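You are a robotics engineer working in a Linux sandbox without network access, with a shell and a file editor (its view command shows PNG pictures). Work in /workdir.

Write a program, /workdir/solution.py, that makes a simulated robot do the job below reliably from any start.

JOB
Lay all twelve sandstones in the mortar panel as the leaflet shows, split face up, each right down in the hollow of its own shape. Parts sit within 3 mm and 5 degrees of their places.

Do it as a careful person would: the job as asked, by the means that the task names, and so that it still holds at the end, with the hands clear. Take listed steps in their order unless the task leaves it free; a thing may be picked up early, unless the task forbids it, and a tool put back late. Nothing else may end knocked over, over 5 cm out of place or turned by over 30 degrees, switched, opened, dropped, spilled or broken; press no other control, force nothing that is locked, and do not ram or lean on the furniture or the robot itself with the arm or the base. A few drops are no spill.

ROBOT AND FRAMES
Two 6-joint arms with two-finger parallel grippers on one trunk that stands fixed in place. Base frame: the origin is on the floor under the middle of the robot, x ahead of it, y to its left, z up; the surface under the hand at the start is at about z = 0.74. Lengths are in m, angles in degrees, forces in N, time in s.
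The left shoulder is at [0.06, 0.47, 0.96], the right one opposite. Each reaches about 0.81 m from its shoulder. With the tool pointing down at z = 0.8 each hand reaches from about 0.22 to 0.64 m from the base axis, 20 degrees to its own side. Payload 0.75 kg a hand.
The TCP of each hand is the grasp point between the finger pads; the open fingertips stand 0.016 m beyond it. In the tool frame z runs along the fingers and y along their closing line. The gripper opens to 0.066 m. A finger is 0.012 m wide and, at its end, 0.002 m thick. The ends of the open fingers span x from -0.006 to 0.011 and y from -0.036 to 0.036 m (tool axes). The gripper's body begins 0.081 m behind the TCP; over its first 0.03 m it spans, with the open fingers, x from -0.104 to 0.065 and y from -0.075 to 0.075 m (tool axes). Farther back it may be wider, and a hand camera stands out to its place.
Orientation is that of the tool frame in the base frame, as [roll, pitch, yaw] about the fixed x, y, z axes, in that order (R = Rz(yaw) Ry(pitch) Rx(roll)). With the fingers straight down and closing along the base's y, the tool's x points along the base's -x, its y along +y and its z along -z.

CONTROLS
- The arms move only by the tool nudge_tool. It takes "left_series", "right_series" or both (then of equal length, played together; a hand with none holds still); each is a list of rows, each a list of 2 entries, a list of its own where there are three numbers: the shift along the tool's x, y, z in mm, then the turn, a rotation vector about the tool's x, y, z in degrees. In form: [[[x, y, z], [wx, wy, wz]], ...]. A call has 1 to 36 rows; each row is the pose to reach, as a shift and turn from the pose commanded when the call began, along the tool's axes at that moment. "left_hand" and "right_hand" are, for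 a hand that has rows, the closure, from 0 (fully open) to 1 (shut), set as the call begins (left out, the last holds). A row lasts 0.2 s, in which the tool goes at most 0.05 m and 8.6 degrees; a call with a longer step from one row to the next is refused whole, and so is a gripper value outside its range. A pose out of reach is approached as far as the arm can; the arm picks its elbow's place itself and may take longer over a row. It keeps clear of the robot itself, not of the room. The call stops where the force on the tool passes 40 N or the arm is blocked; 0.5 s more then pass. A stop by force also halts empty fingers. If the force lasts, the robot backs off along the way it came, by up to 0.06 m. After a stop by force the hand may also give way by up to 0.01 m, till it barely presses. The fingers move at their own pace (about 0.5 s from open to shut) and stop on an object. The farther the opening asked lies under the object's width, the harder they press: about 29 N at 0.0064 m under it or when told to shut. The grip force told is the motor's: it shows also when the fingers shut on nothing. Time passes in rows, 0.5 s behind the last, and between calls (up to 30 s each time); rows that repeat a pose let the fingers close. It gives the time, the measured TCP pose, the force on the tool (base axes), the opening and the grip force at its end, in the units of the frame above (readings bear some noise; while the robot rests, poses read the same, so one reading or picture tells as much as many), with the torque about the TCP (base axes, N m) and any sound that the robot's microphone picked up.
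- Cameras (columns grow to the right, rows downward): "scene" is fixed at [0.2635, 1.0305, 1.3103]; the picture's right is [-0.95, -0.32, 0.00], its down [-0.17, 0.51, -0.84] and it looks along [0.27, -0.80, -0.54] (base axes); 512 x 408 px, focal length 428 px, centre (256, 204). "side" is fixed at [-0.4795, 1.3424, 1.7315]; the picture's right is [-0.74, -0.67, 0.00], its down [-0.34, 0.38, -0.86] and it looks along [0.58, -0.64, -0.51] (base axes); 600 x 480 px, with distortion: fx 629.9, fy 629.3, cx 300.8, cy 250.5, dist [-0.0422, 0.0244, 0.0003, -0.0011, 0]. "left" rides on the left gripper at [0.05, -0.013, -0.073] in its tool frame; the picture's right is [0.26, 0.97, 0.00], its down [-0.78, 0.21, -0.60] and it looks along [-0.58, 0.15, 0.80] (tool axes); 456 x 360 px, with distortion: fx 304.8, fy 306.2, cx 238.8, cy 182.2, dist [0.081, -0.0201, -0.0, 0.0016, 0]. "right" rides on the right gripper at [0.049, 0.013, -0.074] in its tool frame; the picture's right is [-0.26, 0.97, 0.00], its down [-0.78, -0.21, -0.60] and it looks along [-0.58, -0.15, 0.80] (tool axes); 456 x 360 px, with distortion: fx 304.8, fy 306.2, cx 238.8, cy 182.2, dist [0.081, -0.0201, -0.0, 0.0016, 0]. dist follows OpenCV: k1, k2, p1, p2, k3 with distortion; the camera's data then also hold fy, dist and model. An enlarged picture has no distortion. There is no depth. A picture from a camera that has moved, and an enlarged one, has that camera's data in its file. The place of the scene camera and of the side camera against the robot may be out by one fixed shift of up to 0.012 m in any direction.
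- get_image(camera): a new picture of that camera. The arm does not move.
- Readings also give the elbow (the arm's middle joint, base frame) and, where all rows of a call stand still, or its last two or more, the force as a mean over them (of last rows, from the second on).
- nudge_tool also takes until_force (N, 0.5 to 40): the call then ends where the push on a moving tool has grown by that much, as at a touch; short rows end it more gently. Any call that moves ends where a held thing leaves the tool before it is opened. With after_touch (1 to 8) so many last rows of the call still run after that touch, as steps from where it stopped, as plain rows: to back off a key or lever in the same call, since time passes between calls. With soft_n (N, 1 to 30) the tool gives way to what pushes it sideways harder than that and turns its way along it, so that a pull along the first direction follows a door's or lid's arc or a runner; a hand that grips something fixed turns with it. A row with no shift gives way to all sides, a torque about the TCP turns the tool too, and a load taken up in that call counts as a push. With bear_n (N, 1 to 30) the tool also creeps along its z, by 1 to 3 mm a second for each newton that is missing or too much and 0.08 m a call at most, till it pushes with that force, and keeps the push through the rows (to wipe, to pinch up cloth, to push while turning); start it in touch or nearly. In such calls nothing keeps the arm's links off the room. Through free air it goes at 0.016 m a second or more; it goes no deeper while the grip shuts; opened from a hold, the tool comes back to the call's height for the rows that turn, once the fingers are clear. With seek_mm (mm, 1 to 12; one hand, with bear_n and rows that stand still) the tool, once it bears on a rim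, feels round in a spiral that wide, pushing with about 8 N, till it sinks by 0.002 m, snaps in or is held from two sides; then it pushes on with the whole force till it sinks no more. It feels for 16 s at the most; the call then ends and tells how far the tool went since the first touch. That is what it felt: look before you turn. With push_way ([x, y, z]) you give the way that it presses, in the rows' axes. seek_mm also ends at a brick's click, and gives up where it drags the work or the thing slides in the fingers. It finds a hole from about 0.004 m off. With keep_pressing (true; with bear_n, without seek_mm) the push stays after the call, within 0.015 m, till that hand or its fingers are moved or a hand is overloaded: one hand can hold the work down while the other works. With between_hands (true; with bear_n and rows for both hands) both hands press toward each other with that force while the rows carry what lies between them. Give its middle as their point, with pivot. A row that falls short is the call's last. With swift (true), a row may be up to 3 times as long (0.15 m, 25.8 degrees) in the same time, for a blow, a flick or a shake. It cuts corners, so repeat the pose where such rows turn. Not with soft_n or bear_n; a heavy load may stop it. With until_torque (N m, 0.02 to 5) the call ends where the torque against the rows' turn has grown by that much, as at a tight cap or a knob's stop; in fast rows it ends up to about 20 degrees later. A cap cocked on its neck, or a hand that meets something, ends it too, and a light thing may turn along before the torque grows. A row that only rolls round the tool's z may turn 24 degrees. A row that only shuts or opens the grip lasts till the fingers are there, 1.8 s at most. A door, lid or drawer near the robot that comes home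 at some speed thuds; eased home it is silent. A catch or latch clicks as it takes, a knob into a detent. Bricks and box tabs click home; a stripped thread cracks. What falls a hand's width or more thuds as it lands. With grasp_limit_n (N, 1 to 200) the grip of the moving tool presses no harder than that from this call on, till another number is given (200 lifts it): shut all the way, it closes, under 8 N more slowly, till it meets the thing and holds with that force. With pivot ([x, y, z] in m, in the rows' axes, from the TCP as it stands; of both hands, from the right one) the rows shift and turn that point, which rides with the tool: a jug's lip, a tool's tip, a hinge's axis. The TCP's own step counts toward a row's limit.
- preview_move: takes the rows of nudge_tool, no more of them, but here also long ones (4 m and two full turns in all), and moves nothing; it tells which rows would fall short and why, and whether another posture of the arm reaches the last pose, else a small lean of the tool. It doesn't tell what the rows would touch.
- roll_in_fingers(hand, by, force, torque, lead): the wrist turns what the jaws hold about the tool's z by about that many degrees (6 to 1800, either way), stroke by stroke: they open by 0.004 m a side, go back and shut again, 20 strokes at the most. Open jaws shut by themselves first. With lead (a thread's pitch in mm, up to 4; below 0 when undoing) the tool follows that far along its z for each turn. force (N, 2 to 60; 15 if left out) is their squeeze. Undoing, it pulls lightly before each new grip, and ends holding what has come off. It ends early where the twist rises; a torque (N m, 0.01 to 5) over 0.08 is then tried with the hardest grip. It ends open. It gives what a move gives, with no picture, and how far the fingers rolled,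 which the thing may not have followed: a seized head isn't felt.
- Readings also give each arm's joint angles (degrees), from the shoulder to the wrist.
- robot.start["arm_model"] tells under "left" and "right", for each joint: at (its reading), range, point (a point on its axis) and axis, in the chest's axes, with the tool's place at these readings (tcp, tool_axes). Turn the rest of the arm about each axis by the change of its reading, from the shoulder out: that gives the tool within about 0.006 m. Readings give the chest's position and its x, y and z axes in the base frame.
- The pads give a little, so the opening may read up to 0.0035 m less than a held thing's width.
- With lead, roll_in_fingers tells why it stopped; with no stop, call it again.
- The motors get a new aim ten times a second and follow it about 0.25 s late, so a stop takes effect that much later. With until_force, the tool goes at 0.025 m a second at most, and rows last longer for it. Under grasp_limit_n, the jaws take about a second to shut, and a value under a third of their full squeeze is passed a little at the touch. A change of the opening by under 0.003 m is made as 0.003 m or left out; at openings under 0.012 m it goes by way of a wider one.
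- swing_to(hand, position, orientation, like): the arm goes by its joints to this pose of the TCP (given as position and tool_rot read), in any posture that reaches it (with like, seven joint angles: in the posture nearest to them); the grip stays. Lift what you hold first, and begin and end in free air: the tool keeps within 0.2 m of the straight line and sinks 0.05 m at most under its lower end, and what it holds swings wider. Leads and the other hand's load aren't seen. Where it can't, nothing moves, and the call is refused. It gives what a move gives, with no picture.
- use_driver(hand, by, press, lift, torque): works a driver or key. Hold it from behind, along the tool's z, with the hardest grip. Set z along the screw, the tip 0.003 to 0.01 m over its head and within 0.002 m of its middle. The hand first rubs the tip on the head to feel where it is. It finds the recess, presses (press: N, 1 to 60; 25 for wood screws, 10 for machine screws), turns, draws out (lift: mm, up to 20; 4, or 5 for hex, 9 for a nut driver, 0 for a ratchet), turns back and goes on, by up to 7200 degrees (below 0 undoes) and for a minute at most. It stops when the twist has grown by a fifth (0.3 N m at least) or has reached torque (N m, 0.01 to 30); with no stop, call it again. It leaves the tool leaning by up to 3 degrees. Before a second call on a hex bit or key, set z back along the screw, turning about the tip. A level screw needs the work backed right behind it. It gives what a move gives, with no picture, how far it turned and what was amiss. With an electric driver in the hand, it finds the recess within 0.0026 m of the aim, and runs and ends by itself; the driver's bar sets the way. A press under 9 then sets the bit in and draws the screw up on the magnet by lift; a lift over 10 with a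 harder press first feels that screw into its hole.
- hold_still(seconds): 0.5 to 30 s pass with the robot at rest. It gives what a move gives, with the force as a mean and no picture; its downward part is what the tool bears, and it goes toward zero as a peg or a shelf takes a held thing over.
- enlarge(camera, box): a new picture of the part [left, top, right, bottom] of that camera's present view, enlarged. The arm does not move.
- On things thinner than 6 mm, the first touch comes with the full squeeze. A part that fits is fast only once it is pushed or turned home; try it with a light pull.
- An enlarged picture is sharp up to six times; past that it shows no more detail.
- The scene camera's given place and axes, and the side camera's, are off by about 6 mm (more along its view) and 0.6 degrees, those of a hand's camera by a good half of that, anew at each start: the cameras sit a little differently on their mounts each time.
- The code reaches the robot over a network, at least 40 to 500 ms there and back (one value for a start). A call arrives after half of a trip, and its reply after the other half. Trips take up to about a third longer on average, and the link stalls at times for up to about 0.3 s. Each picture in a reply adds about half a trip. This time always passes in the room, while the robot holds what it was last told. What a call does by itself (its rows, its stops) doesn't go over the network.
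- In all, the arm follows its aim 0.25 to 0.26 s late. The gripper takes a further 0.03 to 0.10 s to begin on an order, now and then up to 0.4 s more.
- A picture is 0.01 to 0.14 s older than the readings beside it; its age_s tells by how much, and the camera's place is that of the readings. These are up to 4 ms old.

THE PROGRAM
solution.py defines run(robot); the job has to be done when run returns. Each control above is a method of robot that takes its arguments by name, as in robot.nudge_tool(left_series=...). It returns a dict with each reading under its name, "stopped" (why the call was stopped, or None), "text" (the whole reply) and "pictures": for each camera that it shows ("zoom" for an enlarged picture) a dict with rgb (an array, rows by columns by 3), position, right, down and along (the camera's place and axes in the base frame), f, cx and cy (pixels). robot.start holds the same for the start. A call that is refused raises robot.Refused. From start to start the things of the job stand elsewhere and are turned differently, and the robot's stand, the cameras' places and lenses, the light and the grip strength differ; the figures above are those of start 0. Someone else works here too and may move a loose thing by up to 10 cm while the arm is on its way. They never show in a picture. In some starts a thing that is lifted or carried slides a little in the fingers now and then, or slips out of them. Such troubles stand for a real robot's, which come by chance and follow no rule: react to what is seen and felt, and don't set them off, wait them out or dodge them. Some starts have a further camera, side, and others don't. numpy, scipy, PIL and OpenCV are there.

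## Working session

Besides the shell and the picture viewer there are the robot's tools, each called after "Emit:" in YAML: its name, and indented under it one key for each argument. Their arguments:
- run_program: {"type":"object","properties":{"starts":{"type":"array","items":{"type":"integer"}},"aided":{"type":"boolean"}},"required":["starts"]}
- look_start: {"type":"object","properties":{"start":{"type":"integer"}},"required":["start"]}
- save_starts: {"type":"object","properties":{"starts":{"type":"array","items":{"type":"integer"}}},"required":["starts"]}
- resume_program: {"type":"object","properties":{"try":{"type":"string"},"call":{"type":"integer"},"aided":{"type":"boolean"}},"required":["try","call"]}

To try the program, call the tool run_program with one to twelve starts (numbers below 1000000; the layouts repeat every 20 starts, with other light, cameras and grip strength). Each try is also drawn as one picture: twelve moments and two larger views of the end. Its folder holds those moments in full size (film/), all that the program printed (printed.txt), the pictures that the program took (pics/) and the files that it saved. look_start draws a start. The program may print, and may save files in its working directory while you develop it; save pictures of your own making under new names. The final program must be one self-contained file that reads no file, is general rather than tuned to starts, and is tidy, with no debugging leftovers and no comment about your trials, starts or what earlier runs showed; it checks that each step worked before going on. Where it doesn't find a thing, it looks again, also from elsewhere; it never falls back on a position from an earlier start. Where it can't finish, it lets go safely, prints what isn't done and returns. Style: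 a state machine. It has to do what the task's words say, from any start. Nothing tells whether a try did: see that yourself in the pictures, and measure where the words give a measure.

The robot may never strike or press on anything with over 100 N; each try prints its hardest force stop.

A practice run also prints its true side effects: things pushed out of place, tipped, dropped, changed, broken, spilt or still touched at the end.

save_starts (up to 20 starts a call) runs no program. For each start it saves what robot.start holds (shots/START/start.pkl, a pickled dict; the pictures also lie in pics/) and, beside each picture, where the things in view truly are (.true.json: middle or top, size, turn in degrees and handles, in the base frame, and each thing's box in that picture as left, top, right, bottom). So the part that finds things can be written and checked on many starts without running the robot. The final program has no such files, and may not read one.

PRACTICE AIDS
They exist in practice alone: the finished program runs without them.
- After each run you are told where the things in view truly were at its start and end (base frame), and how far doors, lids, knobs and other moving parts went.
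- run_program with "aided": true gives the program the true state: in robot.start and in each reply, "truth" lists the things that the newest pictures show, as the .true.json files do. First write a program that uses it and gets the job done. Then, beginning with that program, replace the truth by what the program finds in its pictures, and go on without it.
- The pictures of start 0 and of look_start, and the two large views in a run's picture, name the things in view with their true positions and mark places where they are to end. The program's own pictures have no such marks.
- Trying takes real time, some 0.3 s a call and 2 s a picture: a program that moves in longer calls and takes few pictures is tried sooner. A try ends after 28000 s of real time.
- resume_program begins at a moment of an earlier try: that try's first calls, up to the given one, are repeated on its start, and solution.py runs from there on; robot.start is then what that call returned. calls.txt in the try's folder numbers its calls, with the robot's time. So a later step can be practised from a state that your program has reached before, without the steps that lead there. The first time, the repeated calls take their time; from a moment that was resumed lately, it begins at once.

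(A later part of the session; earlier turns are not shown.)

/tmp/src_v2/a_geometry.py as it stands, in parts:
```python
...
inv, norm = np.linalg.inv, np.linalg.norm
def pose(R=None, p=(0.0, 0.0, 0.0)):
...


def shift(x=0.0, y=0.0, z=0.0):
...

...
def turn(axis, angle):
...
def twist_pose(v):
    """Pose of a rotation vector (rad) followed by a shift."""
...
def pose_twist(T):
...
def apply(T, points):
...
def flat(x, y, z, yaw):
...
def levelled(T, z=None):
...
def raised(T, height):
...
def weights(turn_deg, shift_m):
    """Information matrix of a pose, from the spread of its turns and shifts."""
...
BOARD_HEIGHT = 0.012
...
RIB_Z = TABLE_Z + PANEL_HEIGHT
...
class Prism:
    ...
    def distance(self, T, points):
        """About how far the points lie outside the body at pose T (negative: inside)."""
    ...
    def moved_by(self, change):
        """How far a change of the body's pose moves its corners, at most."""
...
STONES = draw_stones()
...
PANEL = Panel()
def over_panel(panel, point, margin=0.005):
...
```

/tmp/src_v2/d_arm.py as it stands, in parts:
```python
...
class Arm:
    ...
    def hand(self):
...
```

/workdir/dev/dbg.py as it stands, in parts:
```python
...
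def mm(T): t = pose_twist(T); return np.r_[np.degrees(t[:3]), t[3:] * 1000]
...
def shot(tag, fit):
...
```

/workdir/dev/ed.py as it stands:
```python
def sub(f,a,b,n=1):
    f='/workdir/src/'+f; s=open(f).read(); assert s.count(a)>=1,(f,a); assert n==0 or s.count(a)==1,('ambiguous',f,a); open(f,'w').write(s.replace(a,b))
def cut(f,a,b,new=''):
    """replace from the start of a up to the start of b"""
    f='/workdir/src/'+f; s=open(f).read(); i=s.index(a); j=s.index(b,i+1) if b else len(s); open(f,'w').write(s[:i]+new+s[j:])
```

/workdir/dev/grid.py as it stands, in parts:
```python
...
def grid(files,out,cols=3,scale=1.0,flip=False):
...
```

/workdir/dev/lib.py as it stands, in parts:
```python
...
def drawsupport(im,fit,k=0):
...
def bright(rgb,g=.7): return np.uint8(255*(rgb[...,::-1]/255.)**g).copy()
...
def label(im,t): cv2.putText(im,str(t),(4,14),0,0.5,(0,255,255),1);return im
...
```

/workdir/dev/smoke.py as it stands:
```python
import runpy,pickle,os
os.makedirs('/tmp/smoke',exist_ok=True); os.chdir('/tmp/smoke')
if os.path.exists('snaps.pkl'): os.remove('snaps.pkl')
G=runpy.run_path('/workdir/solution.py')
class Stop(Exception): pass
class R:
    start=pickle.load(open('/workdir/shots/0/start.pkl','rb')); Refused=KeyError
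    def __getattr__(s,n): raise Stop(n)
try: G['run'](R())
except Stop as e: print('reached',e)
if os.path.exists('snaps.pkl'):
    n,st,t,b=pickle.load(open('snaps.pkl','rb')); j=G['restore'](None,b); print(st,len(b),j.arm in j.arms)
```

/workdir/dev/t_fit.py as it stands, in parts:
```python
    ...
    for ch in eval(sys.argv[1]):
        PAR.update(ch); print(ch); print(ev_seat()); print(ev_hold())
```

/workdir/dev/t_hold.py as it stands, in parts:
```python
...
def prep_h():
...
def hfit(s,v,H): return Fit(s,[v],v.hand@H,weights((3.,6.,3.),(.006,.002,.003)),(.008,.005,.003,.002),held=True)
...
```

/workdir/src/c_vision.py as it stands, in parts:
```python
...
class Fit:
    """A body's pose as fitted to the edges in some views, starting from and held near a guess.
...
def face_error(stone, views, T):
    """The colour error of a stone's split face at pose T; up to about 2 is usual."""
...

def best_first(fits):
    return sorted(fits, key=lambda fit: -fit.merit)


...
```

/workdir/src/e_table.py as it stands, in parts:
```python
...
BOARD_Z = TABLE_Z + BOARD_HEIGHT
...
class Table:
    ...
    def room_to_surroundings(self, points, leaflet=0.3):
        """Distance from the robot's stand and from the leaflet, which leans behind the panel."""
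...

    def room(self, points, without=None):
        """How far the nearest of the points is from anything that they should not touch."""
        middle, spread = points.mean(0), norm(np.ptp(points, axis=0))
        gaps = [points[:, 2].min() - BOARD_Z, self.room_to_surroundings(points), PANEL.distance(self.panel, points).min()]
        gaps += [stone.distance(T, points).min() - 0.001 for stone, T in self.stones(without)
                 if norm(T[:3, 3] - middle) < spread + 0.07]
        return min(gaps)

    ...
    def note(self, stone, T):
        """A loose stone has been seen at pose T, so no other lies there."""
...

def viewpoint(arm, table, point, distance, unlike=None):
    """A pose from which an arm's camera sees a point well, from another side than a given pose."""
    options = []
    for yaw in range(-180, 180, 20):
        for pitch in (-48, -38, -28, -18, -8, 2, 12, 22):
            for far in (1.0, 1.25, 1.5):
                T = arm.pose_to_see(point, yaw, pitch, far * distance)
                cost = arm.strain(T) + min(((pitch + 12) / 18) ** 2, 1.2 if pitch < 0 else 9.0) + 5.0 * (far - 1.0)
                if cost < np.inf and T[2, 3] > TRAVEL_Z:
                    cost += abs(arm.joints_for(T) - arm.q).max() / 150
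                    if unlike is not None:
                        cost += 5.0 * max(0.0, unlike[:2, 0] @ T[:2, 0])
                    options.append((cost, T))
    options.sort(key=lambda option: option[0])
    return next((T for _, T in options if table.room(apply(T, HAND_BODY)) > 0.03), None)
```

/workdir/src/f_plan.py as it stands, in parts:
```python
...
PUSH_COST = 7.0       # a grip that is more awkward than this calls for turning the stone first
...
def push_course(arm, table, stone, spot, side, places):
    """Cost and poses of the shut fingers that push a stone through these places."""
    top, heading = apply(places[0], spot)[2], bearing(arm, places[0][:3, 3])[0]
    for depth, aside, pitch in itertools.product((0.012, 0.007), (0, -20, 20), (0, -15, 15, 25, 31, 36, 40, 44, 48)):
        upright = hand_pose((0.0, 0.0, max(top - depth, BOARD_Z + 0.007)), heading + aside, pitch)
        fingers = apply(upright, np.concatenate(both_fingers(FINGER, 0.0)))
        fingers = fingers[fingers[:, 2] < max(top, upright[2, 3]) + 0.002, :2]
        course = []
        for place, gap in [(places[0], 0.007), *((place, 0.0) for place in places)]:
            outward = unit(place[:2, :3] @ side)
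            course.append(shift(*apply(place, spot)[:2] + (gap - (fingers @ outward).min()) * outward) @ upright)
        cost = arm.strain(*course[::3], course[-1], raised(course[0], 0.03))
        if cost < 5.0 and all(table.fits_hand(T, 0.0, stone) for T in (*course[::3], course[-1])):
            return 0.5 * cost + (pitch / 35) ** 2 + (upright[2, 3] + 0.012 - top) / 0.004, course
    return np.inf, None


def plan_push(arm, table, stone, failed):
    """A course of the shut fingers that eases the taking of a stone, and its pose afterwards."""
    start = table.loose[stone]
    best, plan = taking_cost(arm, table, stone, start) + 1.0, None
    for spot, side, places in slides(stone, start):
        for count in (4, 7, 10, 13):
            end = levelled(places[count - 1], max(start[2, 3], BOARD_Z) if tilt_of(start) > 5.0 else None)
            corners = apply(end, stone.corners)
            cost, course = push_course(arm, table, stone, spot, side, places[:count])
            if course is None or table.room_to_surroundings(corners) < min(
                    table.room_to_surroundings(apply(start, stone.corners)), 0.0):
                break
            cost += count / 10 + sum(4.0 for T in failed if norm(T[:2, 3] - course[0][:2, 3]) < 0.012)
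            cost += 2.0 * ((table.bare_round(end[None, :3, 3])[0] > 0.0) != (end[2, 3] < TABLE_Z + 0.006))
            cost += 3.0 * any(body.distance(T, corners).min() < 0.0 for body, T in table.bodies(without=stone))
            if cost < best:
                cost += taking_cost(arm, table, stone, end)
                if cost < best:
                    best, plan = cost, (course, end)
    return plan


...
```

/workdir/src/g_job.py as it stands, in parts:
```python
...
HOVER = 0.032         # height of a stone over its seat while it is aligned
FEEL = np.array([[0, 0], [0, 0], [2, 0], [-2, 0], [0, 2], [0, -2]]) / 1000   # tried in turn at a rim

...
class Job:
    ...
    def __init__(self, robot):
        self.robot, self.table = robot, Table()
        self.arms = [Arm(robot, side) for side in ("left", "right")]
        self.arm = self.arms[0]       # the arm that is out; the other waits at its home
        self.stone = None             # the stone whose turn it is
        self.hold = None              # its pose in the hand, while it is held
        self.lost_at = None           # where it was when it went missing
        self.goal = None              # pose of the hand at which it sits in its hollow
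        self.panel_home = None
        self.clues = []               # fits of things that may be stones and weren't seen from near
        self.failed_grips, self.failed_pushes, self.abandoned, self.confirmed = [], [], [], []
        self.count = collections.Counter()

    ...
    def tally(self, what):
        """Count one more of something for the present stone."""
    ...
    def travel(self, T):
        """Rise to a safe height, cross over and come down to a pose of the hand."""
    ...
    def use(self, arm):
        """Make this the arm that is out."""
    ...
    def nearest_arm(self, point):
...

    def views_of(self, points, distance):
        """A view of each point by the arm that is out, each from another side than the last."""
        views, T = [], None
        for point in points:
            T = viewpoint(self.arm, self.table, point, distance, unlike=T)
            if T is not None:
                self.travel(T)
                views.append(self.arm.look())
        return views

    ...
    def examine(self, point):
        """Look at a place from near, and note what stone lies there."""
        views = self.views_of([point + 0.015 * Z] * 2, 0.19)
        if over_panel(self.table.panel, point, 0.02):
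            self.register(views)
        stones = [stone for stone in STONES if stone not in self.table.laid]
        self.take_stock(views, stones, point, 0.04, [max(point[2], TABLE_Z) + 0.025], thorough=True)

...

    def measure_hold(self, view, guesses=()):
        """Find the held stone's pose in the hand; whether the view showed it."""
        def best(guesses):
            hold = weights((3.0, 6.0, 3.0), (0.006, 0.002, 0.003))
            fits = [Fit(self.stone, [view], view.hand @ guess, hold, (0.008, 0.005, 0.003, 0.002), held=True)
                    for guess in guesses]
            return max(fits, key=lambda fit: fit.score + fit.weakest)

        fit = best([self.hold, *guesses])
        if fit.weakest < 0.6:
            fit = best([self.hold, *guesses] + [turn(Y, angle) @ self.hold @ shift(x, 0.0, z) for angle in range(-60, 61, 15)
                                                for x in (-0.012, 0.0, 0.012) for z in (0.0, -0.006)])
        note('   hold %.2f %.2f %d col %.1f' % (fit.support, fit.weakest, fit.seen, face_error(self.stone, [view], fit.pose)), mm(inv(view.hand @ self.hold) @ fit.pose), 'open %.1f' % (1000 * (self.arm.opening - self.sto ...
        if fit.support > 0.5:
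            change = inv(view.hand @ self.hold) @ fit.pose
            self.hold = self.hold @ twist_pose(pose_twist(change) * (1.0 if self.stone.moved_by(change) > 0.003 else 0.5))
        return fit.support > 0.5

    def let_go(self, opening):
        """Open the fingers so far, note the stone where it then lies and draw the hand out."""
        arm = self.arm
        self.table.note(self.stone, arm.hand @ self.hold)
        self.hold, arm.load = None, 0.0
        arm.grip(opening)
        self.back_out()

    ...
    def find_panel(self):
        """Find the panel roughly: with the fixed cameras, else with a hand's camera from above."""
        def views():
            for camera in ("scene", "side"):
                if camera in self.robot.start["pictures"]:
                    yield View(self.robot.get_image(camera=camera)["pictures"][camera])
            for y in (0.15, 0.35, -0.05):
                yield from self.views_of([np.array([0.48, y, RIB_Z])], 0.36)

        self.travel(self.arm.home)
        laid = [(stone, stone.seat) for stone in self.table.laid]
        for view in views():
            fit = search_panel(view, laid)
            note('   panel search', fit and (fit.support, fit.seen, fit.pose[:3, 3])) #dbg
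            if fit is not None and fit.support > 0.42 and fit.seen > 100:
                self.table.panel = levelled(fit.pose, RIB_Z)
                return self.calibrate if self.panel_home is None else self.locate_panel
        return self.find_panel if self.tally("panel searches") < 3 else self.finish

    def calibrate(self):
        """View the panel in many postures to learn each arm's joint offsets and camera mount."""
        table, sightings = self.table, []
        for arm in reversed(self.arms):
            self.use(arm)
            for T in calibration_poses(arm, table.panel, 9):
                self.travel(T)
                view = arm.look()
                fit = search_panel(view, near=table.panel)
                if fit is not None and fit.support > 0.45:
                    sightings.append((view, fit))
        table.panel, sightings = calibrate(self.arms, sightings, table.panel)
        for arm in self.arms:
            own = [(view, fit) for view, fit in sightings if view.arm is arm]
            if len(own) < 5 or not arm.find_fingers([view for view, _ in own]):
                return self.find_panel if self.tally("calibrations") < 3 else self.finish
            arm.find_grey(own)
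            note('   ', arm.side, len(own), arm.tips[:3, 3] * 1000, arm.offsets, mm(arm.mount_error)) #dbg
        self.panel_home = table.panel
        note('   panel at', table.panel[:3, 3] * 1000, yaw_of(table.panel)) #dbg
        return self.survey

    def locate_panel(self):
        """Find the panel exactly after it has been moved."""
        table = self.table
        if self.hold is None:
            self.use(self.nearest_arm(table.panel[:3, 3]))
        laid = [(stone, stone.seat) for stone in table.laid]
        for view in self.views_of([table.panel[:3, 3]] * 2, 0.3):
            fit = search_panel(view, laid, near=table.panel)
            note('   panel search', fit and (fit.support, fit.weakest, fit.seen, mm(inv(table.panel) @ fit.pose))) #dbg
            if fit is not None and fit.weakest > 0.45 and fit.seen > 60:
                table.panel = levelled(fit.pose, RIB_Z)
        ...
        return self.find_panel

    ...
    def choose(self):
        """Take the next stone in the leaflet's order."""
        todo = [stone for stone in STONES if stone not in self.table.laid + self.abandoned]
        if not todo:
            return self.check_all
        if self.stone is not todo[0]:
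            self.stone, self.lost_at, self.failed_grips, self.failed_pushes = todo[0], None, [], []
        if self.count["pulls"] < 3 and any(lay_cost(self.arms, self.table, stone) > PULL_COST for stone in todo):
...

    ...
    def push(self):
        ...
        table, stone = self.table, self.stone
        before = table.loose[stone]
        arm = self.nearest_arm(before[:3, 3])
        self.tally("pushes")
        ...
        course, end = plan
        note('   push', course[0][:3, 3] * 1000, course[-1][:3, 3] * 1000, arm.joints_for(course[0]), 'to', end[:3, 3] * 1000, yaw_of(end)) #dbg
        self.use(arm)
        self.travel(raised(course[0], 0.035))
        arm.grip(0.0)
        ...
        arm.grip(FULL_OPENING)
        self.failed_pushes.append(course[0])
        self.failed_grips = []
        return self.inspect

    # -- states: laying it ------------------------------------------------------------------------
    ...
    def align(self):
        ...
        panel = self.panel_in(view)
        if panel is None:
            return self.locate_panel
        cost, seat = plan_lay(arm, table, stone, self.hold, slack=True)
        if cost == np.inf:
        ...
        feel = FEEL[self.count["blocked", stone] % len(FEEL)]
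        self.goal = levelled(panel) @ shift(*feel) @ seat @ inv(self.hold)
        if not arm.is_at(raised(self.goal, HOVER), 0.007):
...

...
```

View /workdir/view/sh.jpg

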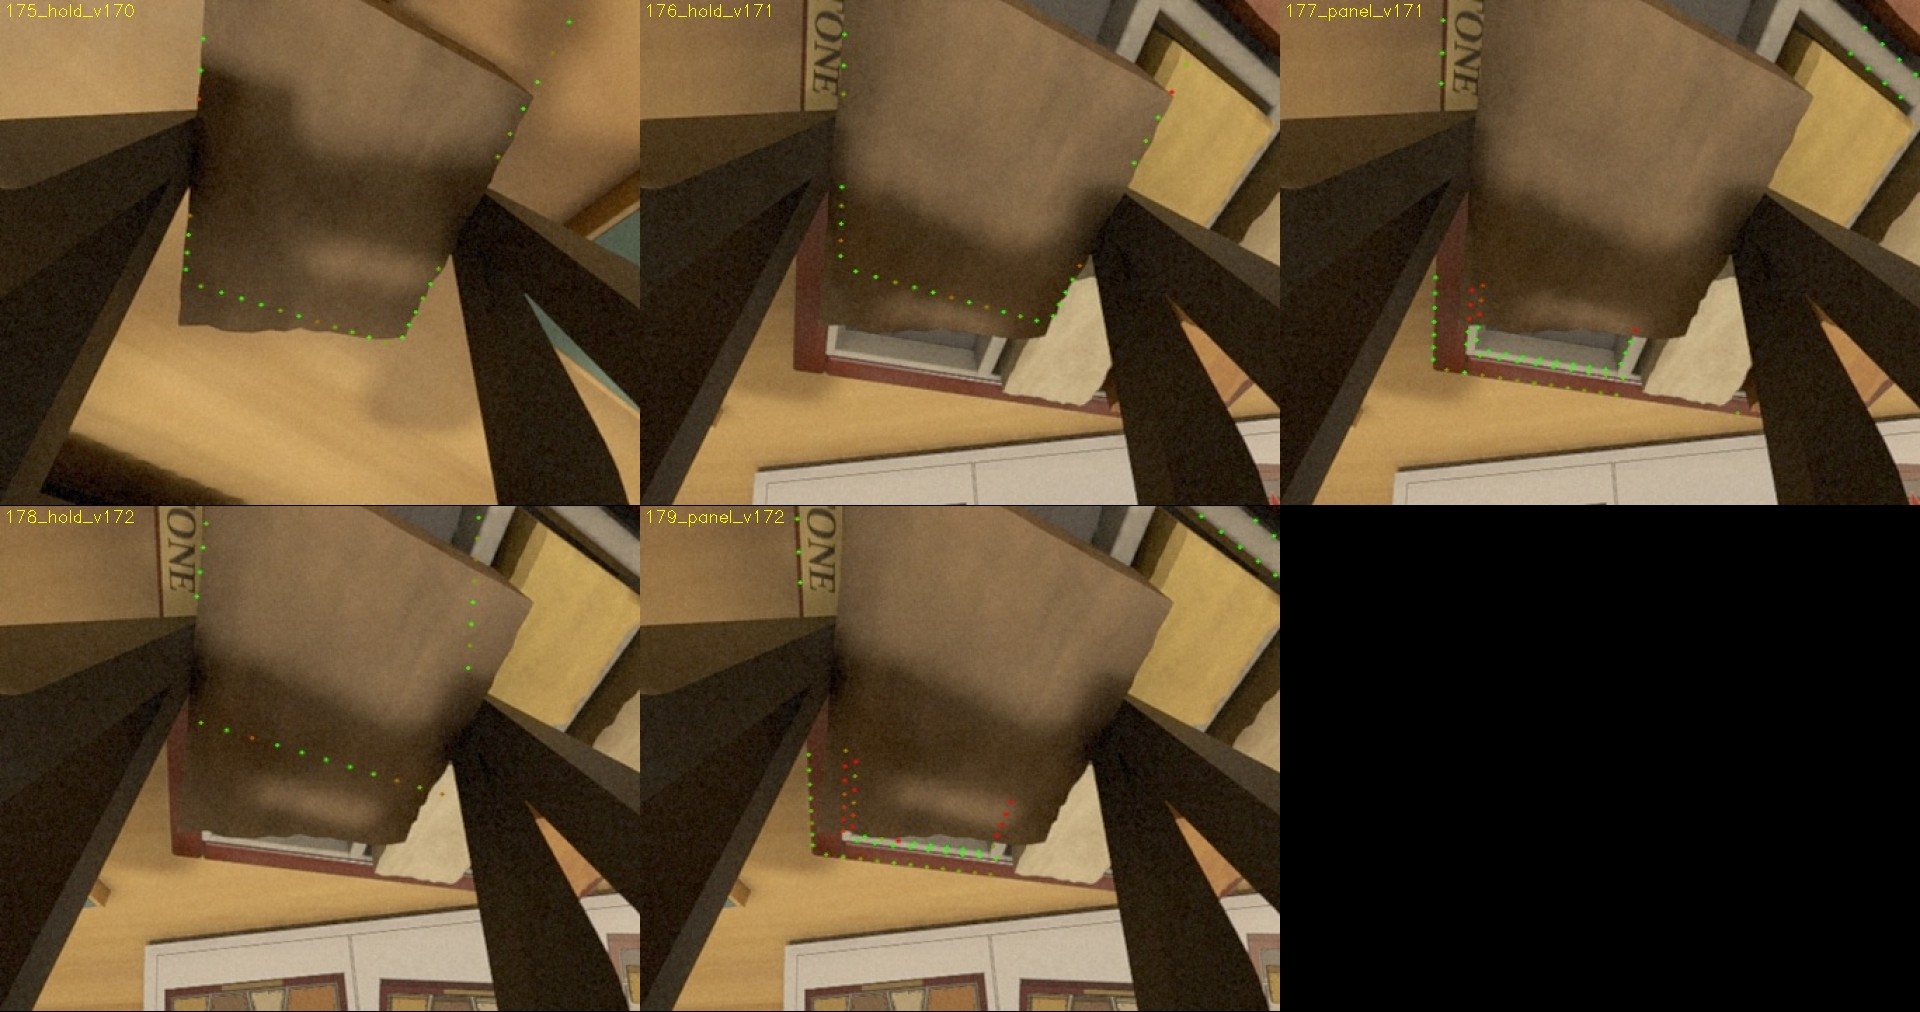

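```bash
cd /workdir/dev; cp -r ../src /tmp/src_v3; python - <<'E'
from ed import *
# floor
sub('e_table.py','''    def room(self, points, without=None):
        """How far the nearest of the points is from anything that they should not touch."""
        middle, spread = points.mean(0), norm(np.ptp(points, axis=0))
        gaps = [points[:, 2].min() - BOARD_Z, self.room_to_surroundings(points), PANEL.distance(self.panel, points).min()]
''','''    def floor(self, stone):
        """Height of the board's top; lower if this loose stone is seen lower than the table's."""
        if stone not in self.loose:
            return BOARD_Z
        return min(apply(self.loose[stone], stone.foot)[:, 2].min() + BOARD_HEIGHT, BOARD_Z)

    def room(self, points, without=None):
        """How far the nearest of the points is from anything that they should not touch."""
        middle, spread = points.mean(0), norm(np.ptp(points, axis=0))
        gaps = [points[:, 2].min() - self.floor(without), self.room_to_surroundings(points),
                PANEL.distance(self.panel, points).min()]
''')
sub('f_plan.py',"max(top - depth, BOARD_Z + 0.007)","max(top - depth, table.floor(stone) + 0.007)")
# viewpoints
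sub('e_table.py','''def viewpoint(arm, table, point, distance, unlike=None):
    """A pose from which an arm's camera sees a point well, from another side than a given pose."""''',
'''def viewpoint(arm, table, point, distance, unlike, stale):
    """A pose from which an arm's camera sees a point well.

    It looks from another side than the pose unlike, and keeps away from the stale poses.
    """''')
sub('e_table.py','''                    if unlike is not None:
''','''                    cost += sum(1.0 for U in stale if norm(U - T) < 0.6)
                    if unlike is not None:
''')
sub('g_job.py','''    def views_of(self, points, distance):''','''    def views_of(self, points, distance, stale=()):''')
sub('g_job.py',"point, distance, unlike=T)","point, distance, T, stale)")
sub('g_job.py','''        views = self.views_of([point + 0.015 * Z] * 2, 0.19)
''','''        views = self.views_of([point + 0.015 * Z] * 2, 0.19, [T for place, T in self.examined if norm(place - point) < 0.03])
        self.examined += [(point, view.hand) for view in views]
''')
sub('g_job.py','''        self.failed_grips, self.failed_pushes, self.abandoned''','''        self.examined = []            # places seen from near, each with the hand's pose then
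        self.shove = None             # the push that has been planned
        self.failed_grips, self.failed_pushes, self.abandoned''')
sub('g_job.py','''        self.panel_home = None
''','''        self.panel_home, self.panel_in_doubt = None, False
''')
# pushes
sub('g_job.py','''        if (plan is None or plan[1].cost > PUSH_COST) and self.count["pushes", stone] < (2 if plan else 6) \\
                and not over_panel(table.panel, table.loose[stone][:3, 3]):
            return self.push
        if plan is None:
            return self.inspect if self.tally("out of reach") < 3 else self.abandon
''','''        awkward = plan is None or plan[1].cost > PUSH_COST and len(self.pushes) < 2
        if awkward and not over_panel(table.panel, table.loose[stone][:3, 3]):
            self.shove = plan_push(self.nearest_arm(table.loose[stone][:3, 3]), table, stone, self.pushes)
            if self.shove is not None:
                return self.push
        if plan is None:
            return self.inspect if self.tally("out of reach") < 5 else self.abandon
''')
cut('g_job.py','''        before = table.loose[stone]
        arm = self.nearest_arm''',"        note('   push',",'''        course, end = self.shove
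        arm = self.use(self.nearest_arm(table.loose[stone][:3, 3]))
        self.pushes.append(course[0])
''')
sub('g_job.py','''        self.use(arm)
        self.travel(raised(course[0], 0.035))''','''        self.travel(raised(course[0], 0.035))''')
sub('g_job.py','''        self.failed_pushes.append(course[0])
''','')
sub('g_job.py','self.failed_pushes','self.pushes',0)
sub('f_plan.py','def plan_push(arm, table, stone, failed):','def plan_push(arm, table, stone, earlier):')
sub('f_plan.py','for T in failed if norm','for T in earlier if norm')
# hold
cut('g_job.py','''            fit = best([self.hold, *guesses] + [turn(Y, angle)''',"        note('   hold",'''            slid = [turn(Y, angle) @ self.hold @ shift(x, 0.0, z)
                    for angle in range(-60, 61, 15) for x in (-0.012, 0.0, 0.012) for z in (0.0, -0.006)]
            other_way = [self.hold @ flat(x, 2.0 * self.stone.mid_y, 0.0, 180.0) for x in (-0.008, 0.0, 0.008)]
            fit = best([self.hold, *guesses, *slid, *other_way])
''')
sub('g_job.py',"FEEL = np.array([[0, 0], [0, 0], [2, 0], [-2, 0], [0, 2], [0, -2]]) / 1000   # tried in turn at a rim",
"FEEL = np.array([[0, 0], [0, 0], [2, 0], [-2, 0], [0, 2], [0, -2], [4, 0], [-4, 0]]) / 1000   # tried at a rim")
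# panel in doubt
sub('g_job.py','''        if self.hold is None:
            self.use(self.nearest_arm(table.panel[:3, 3]))
''','''        self.use(self.nearest_arm(table.panel[:3, 3]))
''')
sub('g_job.py','''                table.panel = levelled(fit.pose, RIB_Z)
                return self.choose if self.hold is None else self.carry
''','''                table.panel, self.panel_in_doubt = levelled(fit.pose, RIB_Z), False
                return self.choose
''')
sub('g_job.py','''        todo = [stone for stone in STONES if stone not in self.table.laid + self.abandoned]
        if not todo:
''','''        todo = [stone for stone in STONES if stone not in self.table.laid + self.abandoned]
        if self.panel_in_doubt:
            return self.locate_panel
        if not todo:
''')
sub('g_job.py','''        if panel is None:
            return self.locate_panel
        cost, seat''','''        if panel is None and self.tally("panel doubts") % 4 == 1:
            self.panel_in_doubt = True
            return self.set_down
        cost, seat''')
sub('g_job.py',"self.goal = levelled(panel) @","self.goal = levelled(table.panel if panel is None else panel) @")
sub('g_job.py','''        self.failed_grips = []
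        return self.pick
''','''        self.failed_grips = []
        return self.choose
''')
E
cat t_hold.py | head -30; sed -i 's/PAR.update(ch); print(ch); //' t_fit.py
```

```text
from t_fit import *
def prep_h():
    for h in holds: h['v']=[(n,asview(d)) for n,d in h['views']]
def hfit(s,v,H): return Fit(s,[v],v.hand@H,weights((3.,6.,3.),(.006,.002,.003)),(.008,.005,.003,.002),held=True)
def outliers(fn=hfit,lim=3.5,show=True):
    out=[];D=[]
    for j,h in enumerate(holds):
        if h['inpanel']: continue
        s=STONES[h['k']]; H=h['prior']; E=[];F=[]
        for n,v in h['v']:
            f=fn(s,v,H); F.append(f); E.append(inv(v.hand@H)@f.pose)
        d=[1000*s.moved_by(e) for e in E]; dd=max([1000*s.moved_by(inv(E[0])@e) for e in E]); D.append([d[0],dd,min(f.support for f in F)])
        if dd>lim:
            out.append((j,F))
            if show: print(j,h['run'][4:],h['k'],h['grip'].split(' cost')[0][5:],' | '.join('%.2f %s'%(f.support,np.round(mm(e)[[1,2,3,5]]).astype(int)) for f,e in list(zip(F,E))[:3]))
    D=np.array(D); print('vs prior q50/90',np.quantile(D[:,0],[.5,.9]),'between q50/90',np.quantile(D[:,1],[.5,.9]),'n',len(out),'of',len(D),'support q03',np.quantile(D[:,2],.03))
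    return out
def draw(out,js):
    rows=[]
    for j,F in out:
        if j in js: rows+=[label(drawsupport(bright(f.searches[0].view.rgb),f),j) for f in F[:2]]
    while len(rows)%4: rows.append(np.zeros_like(rows[0]))
    cv2.imwrite('/workdir/view/sh.jpg',np.vstack([np.hstack(rows[i:i+4]) for i in range(0,len(rows),4)]))
if __name__=='__main__':
    prep_h(); out=outliers()
    if len(sys.argv)>1: draw(out,list(map(int,sys.argv[1:])))
```

```bash
cd /workdir/dev; export OMP_NUM_THREADS=1 OPENBLAS_NUM_THREADS=1; python mkcases.py 010 011 013 014; python - <<'E'
from t_hold import *
prep_h()
R=[]
for j,h in enumerate(holds):
    if h['inpanel']: continue
    s=STONES[h['k']]; H=h['prior']
    for n,v in h['v'][:2]:
        f=hfit(s,v,H); g=max((hfit(s,v,H@flat(x,2*s.mid_y,0,180)) for x in(-.008,0,.008)),key=lambda f:f.score+f.weakest)
        R.append([f.support,f.weakest,g.support,g.weakest,f.score+f.weakest-g.score-g.weakest])
        if R[-1][4]<.2 or f.weakest<.6: print(j,h['run'],h['k'],n,h['grip'].split(' cost')[0][5:],np.array(R[-1]))
R=np.array(R); print(len(R)); print(np.quantile(R,[.02,.1,.5,.9,.98],axis=0))
E
```

```text
282 258
0 010_start0 0 set_down right p40 a6 h17 [ 0.67  0.65  0.7   0.68 -0.05]
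59 010_start2 8 set_down right p0 a0 h11 [0.95 0.91 0.89 0.78 0.18]
74 011_start1 0 pick right p44 a-6 h18 s-24 r0 [ 0.59  0.61  0.65  0.63 -0.08]
74 011_start1 0 set_down right p44 a-6 h18 s-24 r0 [ 0.59  0.63  0.62  0.65 -0.06]
112 011_start10 11 pick left p0 a0 h11 [0.8  0.75 0.75 0.67 0.16]
114 011_start13 0 pick right p40 a12 h17 s-24 r0 [ 0.57  0.55  0.63  0.58 -0.08]
114 011_start13 0 set_down right p40 a12 h17 s-24 r0 [ 0.52  0.5   0.57  0.56 -0.09]
119 011_start13 3 pick left p24 a0 h17 [0.52 0.5  0.37 0.34 0.29]
119 011_start13 3 align left p24 a0 h17 [0.61 0.57 0.42 0.39 0.35]
120 011_start13 3 pick left p8 a0 h16 [0.72 0.57 0.34 0.27 0.63]
122 011_start13 4 align left p0 a0 h16 [ 0.18  0.09  0.48  0.36 -0.48]
124 011_start13 5 pick left p-16 a0 h16 [0.66 0.6  0.49 0.35 0.4 ]
126 011_start13 6 pick left p-8 a0 h16 [0.43 0.4  0.28 0.2  0.32]
129 011_start13 8 pick left p0 a0 h16 [0.69 0.54 0.5  0.28 0.42]
132 011_start13 10 pick right p-30 a0 h17 [ 0.51  0.14  0.89  0.85 -1.02]
132 011_start13 10 set_down right p-30 a0 h17 [ 0.45  0.13  0.76  0.61 -0.75]
133 011_start13 10 pick left p0 a0 h16 [ 0.59  0.45  0.87  0.85 -0.64]
133 011_start13 10 align left p0 a0 h16 [ 0.45  0.29  0.73  0.71 -0.68]
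134 011_start13 10 pick left p0 a0 h16 [0.28 0.03 0.29 0.03 0.  ]
134 011_start13 10 align left p0 a0 h16 [0.28 0.26 0.32 0.16 0.06]
136 011_start13 11 set_down left p-16 a0 h16 [0.63 0.59 0.39 0.32 0.47]
148 011_start14 8 set_down right p0 a0 h11 [0.91 0.9  0.85 0.77 0.19]
155 011_start3 0 set_down right p40 a-6 h17 s24 r0 [0.7  0.68 0.62 0.65 0.09]
167 011_start3 8 pick right p16 a0 h16 [0.95 0.94 0.86 0.85 0.18]
173 011_start4 0 set_down right p40 a-6 h17 [0.75 0.73 0.73 0.71 0.03]
174 011_start4 0 pick left p40 a6 h17 [ 0.59  0.53  0.7   0.67 -0.23]
174 011_start4 0 align left p40 a6 h17 [0.62 0.6  0.58 0.56 0.08]
192 011_start4 11 align left p0 a0 h16 [0.74 0.58 0.46 0.27 0.55]
193 011_start5 0 pick right p35 a6 h17 s-16 r12 [ 0.57  0.54  0.61  0.6  -0.08]
193 011_start5 0 set_down right p35 a6 h17 s-16 r12 [ 0.58  0.47  0.66  0.65 -0.25]
197 011_start5 3 pick left p35 a-6 h17 [0.57 0.59 0.45 0.44 0.26]
212 011_start6 3 pick right p40 a6 h17 [0.76 0.77 0.68 0.68 0.17]
219 011_start6 6 pick left p0 a0 h16 [0.74 0.56 0.3  0.25 0.71]
221 011_start6 8 set_down right p0 a0 h11 [0.86 0.74 0.87 0.73 0.01]
227 011_start7 0 pick right p44 a-12 h18 [ 0.37  0.36  0.54  0.55 -0.34]
227 011_start7 0 set_down right p44 a-12 h18 [ 0.49  0.49  0.58  0.62 -0.23]
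228 011_start7 0 pick left p0 a0 h16 [ 0.72  0.5   0.96  0.95 -0.66]
228 011_start7 0 set_down left p0 a0 h16 [ 0.79  0.65  0.91  0.88 -0.35]
241 011_start7 8 pick right p0 a0 h11 [ 0.77  0.54  0.83  0.76 -0.27]
241 011_start7 8 set_down right p0 a0 h11 [ 0.66  0.42  0.83  0.79 -0.51]
247 011_start8 0 pick left p44 a18 h18 [ 0.7   0.68  0.74  0.72 -0.07]
247 011_start8 0 align left p44 a18 h18 [ 0.62  0.57  0.62  0.59 -0.02]
248 011_start8 0 pick left p44 a18 h18 [0.7  0.62 0.68 0.62 0.02]
248 011_start8 0 align left p44 a18 h18 [0.64 0.64 0.62 0.58 0.09]
249 011_start8 0 pick left p44 a18 h18 [ 0.69  0.67  0.7   0.67 -0.01]
249 011_start8 0 align left p44 a18 h18 [0.59 0.59 0.58 0.54 0.06]
263 011_start8 10 pick right p44 a-6 h18 s-8 r-12 [ 0.39  0.38  0.61  0.18 -0.  ]
267 013_start18 0 pick left p35 a-6 h17 s16 r12 [0.68 0.47 0.52 0.52 0.09]
268 013_start18 0 pick left p40 a-6 h17 s16 r0 [0.77 0.78 0.74 0.71 0.11]
268 013_start18 0 set_down left p40 a-6 h17 s16 r0 [0.71 0.76 0.69 0.71 0.07]
270 013_start18 10 pick right p24 a6 h17 s0 r12 [ 0.5   0.46  0.54  0.44 -0.01]
270 013_start18 10 set_down right p24 a6 h17 s0 r12 [0.45 0.42 0.46 0.32 0.08]
272 013_start6 0 pick right p44 a18 h18 [0.82 0.82 0.76 0.76 0.12]
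272 013_start6 0 set_down right p44 a18 h18 [ 0.69  0.67  0.74  0.74 -0.12]
278 014_start5 0 pick right p40 a-18 h17 [ 0.85  0.84  0.89  0.88 -0.05]
278 014_start5 0 set_down right p40 a-18 h17 [ 0.77  0.7   0.84  0.81 -0.16]
522
[[ 0.5   0.44  0.28  0.15 -0.24]
 [ 0.7   0.65  0.36  0.22  0.27]
 [ 0.89  0.86  0.58  0.38  0.71]
 [ 0.94  0.93  0.77  0.63  1.06]
 [ 0.96  0.95  0.86  0.78  1.23]]
```

```bash
cd /workdir/dev; export OMP_NUM_THREADS=1 OPENBLAS_NUM_THREADS=1; python - <<'E'
from t_hold import *
prep_h()
rows=[]
for j,h in enumerate(holds):
    if h['inpanel'] or j in (132,133,134,228,241): continue
    s=STONES[h['k']]; H=h['prior']
    for n,v in h['v'][:2]:
        f=hfit(s,v,H)
        if f.weakest<.6:
            g=max((hfit(s,v,turn(Y,a)@H@shift(x,0,z)) for a in range(-60,61,15) for x in(-.012,0,.012) for z in (0,-.006)),key=lambda f:f.score+f.weakest)
            print(j,h['run'],h['k'],n,h['grip'].split(' cost')[0][5:],'%.2f %.2f'%(f.support,f.weakest),np.round(mm(inv(v.hand@H)@f.pose)),'-> %.2f %.2f'%(g.support,g.weakest),np.round(mm(inv(v.hand@H)@g.pose)))
            if j in (74,119,122,126,174,193,197,227,263,270) and len(rows)<24 and (n=='pick' or j==122): rows+=[label(drawsupport(bright(v.rgb),x),'%d %s'%(j,t)) for x,t in((f,'prior'),(g,'slid'))]
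grid([cv2.resize(r,(400,316)) for r in rows],'/workdir/view/a.jpg',4)
E
```

```text
114 011_start13 0 pick right p40 a12 h17 s-24 r0 0.57 0.55 [-0. -1.  4. -9. -2.  2.] -> 0.61 0.58 [ -1.   1.   6. -12.  -1.   0.]
114 011_start13 0 set_down right p40 a12 h17 s-24 r0 0.52 0.50 [-0. -2.  4. -8. -2.  1.] -> 0.66 0.46 [ 3. 10.  1. -9.  0.  7.]
119 011_start13 3 pick left p24 a0 h17 0.52 0.50 [ 1. -0.  1.  1.  1.  1.] -> 0.57 0.58 [-1.  7. -0. -2. -0.  3.]
119 011_start13 3 align left p24 a0 h17 0.61 0.57 [ 0. -0.  1.  1.  0.  1.] -> 0.63 0.62 [-1. -2.  1.  3. -0. -1.]
120 011_start13 3 pick left p8 a0 h16 0.72 0.57 [ 0. -2. -0.  1.  1. -1.] -> 0.65 0.63 [ 0. -1. -0.  1.  1. -2.]
122 011_start13 4 align left p0 a0 h16 0.18 0.09 [-2.  1.  2.  5. -0. -1.] -> 0.66 0.64 [  0.   2.  -1. -12.   0.  -4.]
124 011_start13 5 pick left p-16 a0 h16 0.66 0.60 [-0.  3.  0.  2.  0. -0.] -> 0.72 0.66 [-0. -1. -0.  1.  0. -1.]
126 011_start13 6 pick left p-8 a0 h16 0.43 0.40 [-0.  1. -0. -1. -0. -1.] -> 0.48 0.41 [ -0. -11.  -0.   3.  -0.  -3.]
129 011_start13 8 pick left p0 a0 h16 0.69 0.54 [0. 0. 0. 0. 0. 0.] -> 0.70 0.55 [ 1.  0. -0.  1.  0. -0.]
136 011_start13 11 set_down left p-16 a0 h16 0.63 0.59 [ 0.  0.  0.  0.  0. -1.] -> 0.63 0.59 [ 0.  0.  0.  0.  0. -1.]
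174 011_start4 0 pick left p40 a6 h17 0.59 0.53 [-2. -0.  0. -1. -1.  2.] -> 0.70 0.65 [-2.  4.  1.  1. -0. -0.]
192 011_start4 11 align left p0 a0 h16 0.74 0.58 [-0. -1. -0.  1.  0. -1.] -> 0.74 0.58 [-0. -1. -0.  1.  0. -1.]
193 011_start5 0 pick right p35 a6 h17 s-16 r12 0.57 0.54 [-4.  3.  2. -4. -2.  3.] -> 0.65 0.62 [-4.  5.  2. -4. -1.  4.]
193 011_start5 0 set_down right p35 a6 h17 s-16 r12 0.58 0.47 [-5. -1.  3. -3. -2.  1.] -> 0.62 0.58 [-1. 34. -1. -6.  1.  6.]
197 011_start5 3 pick left p35 a-6 h17 0.57 0.59 [-1. -3.  1.  2.  0.  1.] -> 0.70 0.77 [ -1. -10.   1.   3.   0.   4.]
219 011_start6 6 pick left p0 a0 h16 0.74 0.56 [-1. -0. -1.  1.  1. -2.] -> 0.79 0.73 [-1. -7. -0.  6.  1. -6.]
227 011_start7 0 pick right p44 a-12 h18 0.37 0.36 [ 1.  4.  1. -3. -0.  2.] -> 0.49 0.47 [ 1. -6. -0. -0. -0. -3.]
227 011_start7 0 set_down right p44 a-12 h18 0.49 0.49 [ 1.  2.  0. -2. -0.  3.] -> 0.62 0.60 [ 6. -2. -4. 11.  0.  1.]
247 011_start8 0 align left p44 a18 h18 0.62 0.57 [ 0.  0.  1.  0. -0.  2.] -> 0.78 0.73 [-1.  3.  2. -8.  0. -2.]
249 011_start8 0 align left p44 a18 h18 0.59 0.59 [-0.  0. -0. -1. -0.  2.] -> 0.75 0.74 [-1.  3.  1. -8.  0. -1.]
263 011_start8 10 pick right p44 a-6 h18 s-8 r-12 0.39 0.38 [ 3. -3. -4.  8. -2.  2.] -> 0.81 0.81 [  7.  31.  -3.  -3.   1. -13.]
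267 013_start18 0 pick left p35 a-6 h17 s16 r12 0.68 0.47 [-5.  0. -1.  3. -1.  2.] -> 0.59 0.57 [ -3. -17.  -1.   2.  -2.  -5.]
270 013_start18 10 pick right p24 a6 h17 s0 r12 0.50 0.46 [-6.  4. -3. -5. -0.  2.] -> 0.50 0.46 [-6.  4. -3. -5. -0.  2.]
270 013_start18 10 set_down right p24 a6 h17 s0 r12 0.45 0.42 [-9. -0. -2. -3. -2.  1.] -> 0.54 0.46 [-8.  0. -2. -6. -3. -2.]
```

View /workdir/view/a.jpg

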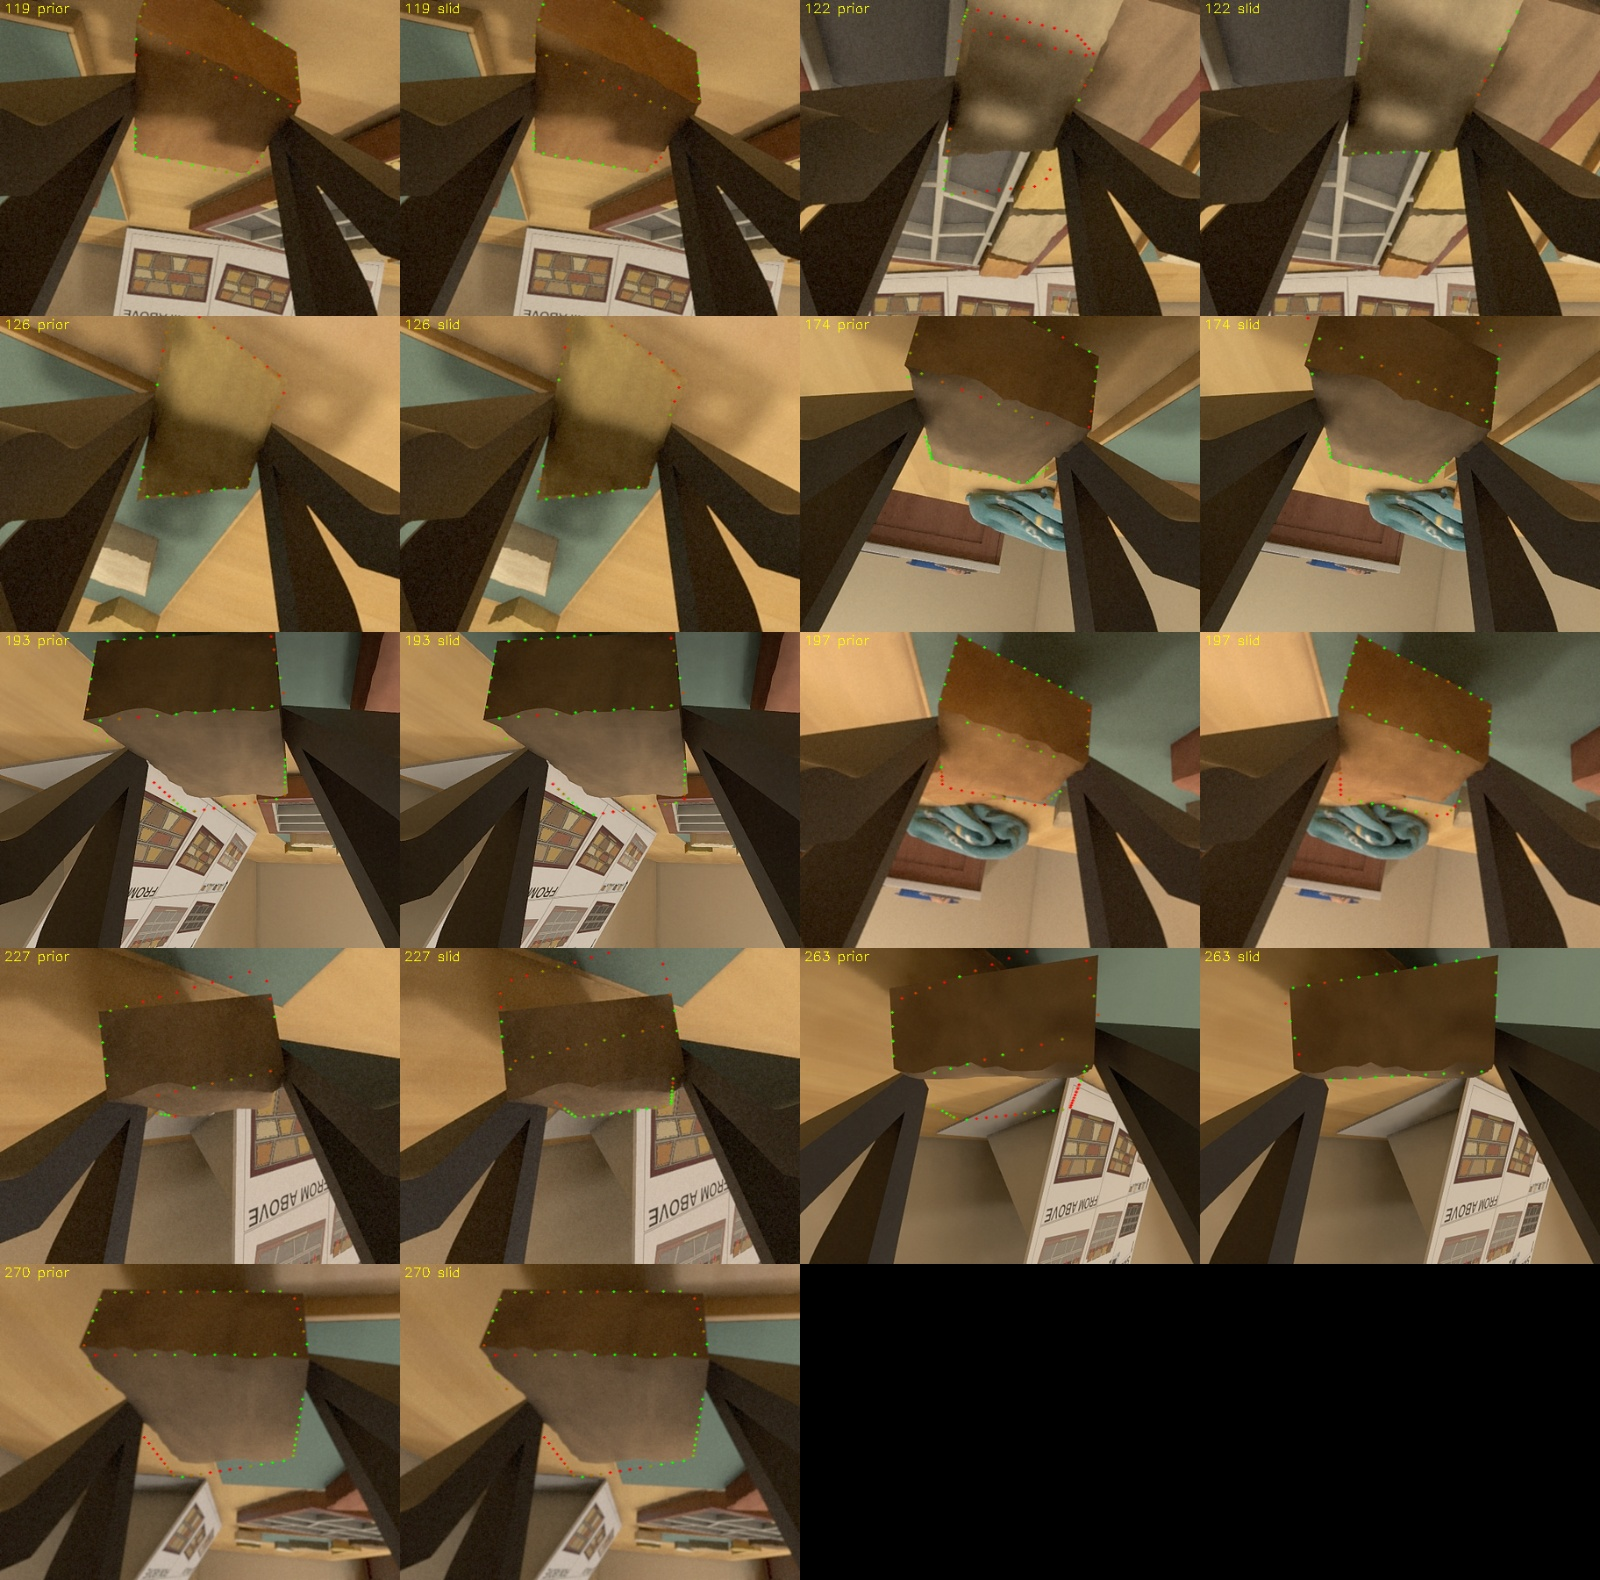

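```bash
cd /workdir/dev; python - <<'E'
from ed import *
cut('g_job.py','    def measure_hold','    def let_go','''    def measure_hold(self, view, guesses=()):
        """Find the held stone's pose in the hand; whether the view showed it."""
        fit = fit_held(self.stone, view, [self.hold, *guesses])
        change = inv(view.hand @ self.hold) @ fit.pose
        note('   hold %.2f %.2f %d col %.1f' % (fit.support, fit.weakest, fit.seen, face_error(self.stone, [view], fit.pose)), mm(change), 'open %.1f' % (1000 * (self.arm.opening - self.stone.width))); shot('hold', fit) #dbg
        if fit.support < 0.4:
            return False
        self.hold = self.hold @ twist_pose(pose_twist(change) * (1.0 if self.stone.moved_by(change) > 0.003 else 0.5))
        return True

''')
sub('c_vision.py','''def best_first(fits):''','''def fit_held(stone, view, holds):
    """Fit a stone between the fingers: near one of these poses in the hand, else slid or turned round."""
    def best(guesses):
        fits = [Fit(stone, [view], view.hand @ guess, weights((3.0, 6.0, 3.0), (0.006, 0.002, 0.003)),
                    (0.008, 0.005, 0.003, 0.002), held=True) for guess in guesses]
        return max(fits, key=lambda fit: fit.score + fit.weakest)

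    fit = best(holds)
    if fit.weakest < 0.6:
        turned = best(holds[0] @ flat(x, 2.0 * stone.mid_y, 0.0, 180.0) for x in (-0.008, 0.0, 0.008))
        slid = best(turn(Y, angle) @ holds[0] @ shift(x, 0.0, z)
                    for angle in range(-60, 61, 15) for x in (-0.012, 0.0, 0.012) for z in (0.0, -0.006))
        if turned.weakest > max(0.7, fit.weakest + 0.2, slid.weakest):
            return turned
        if slid.score + slid.weakest > fit.score + fit.weakest + 0.25:
            return slid
    return fit


def best_first(fits):''')
E
./mk.sh; python smoke.py
```

```text
reached swing_to
start 1170 True
```

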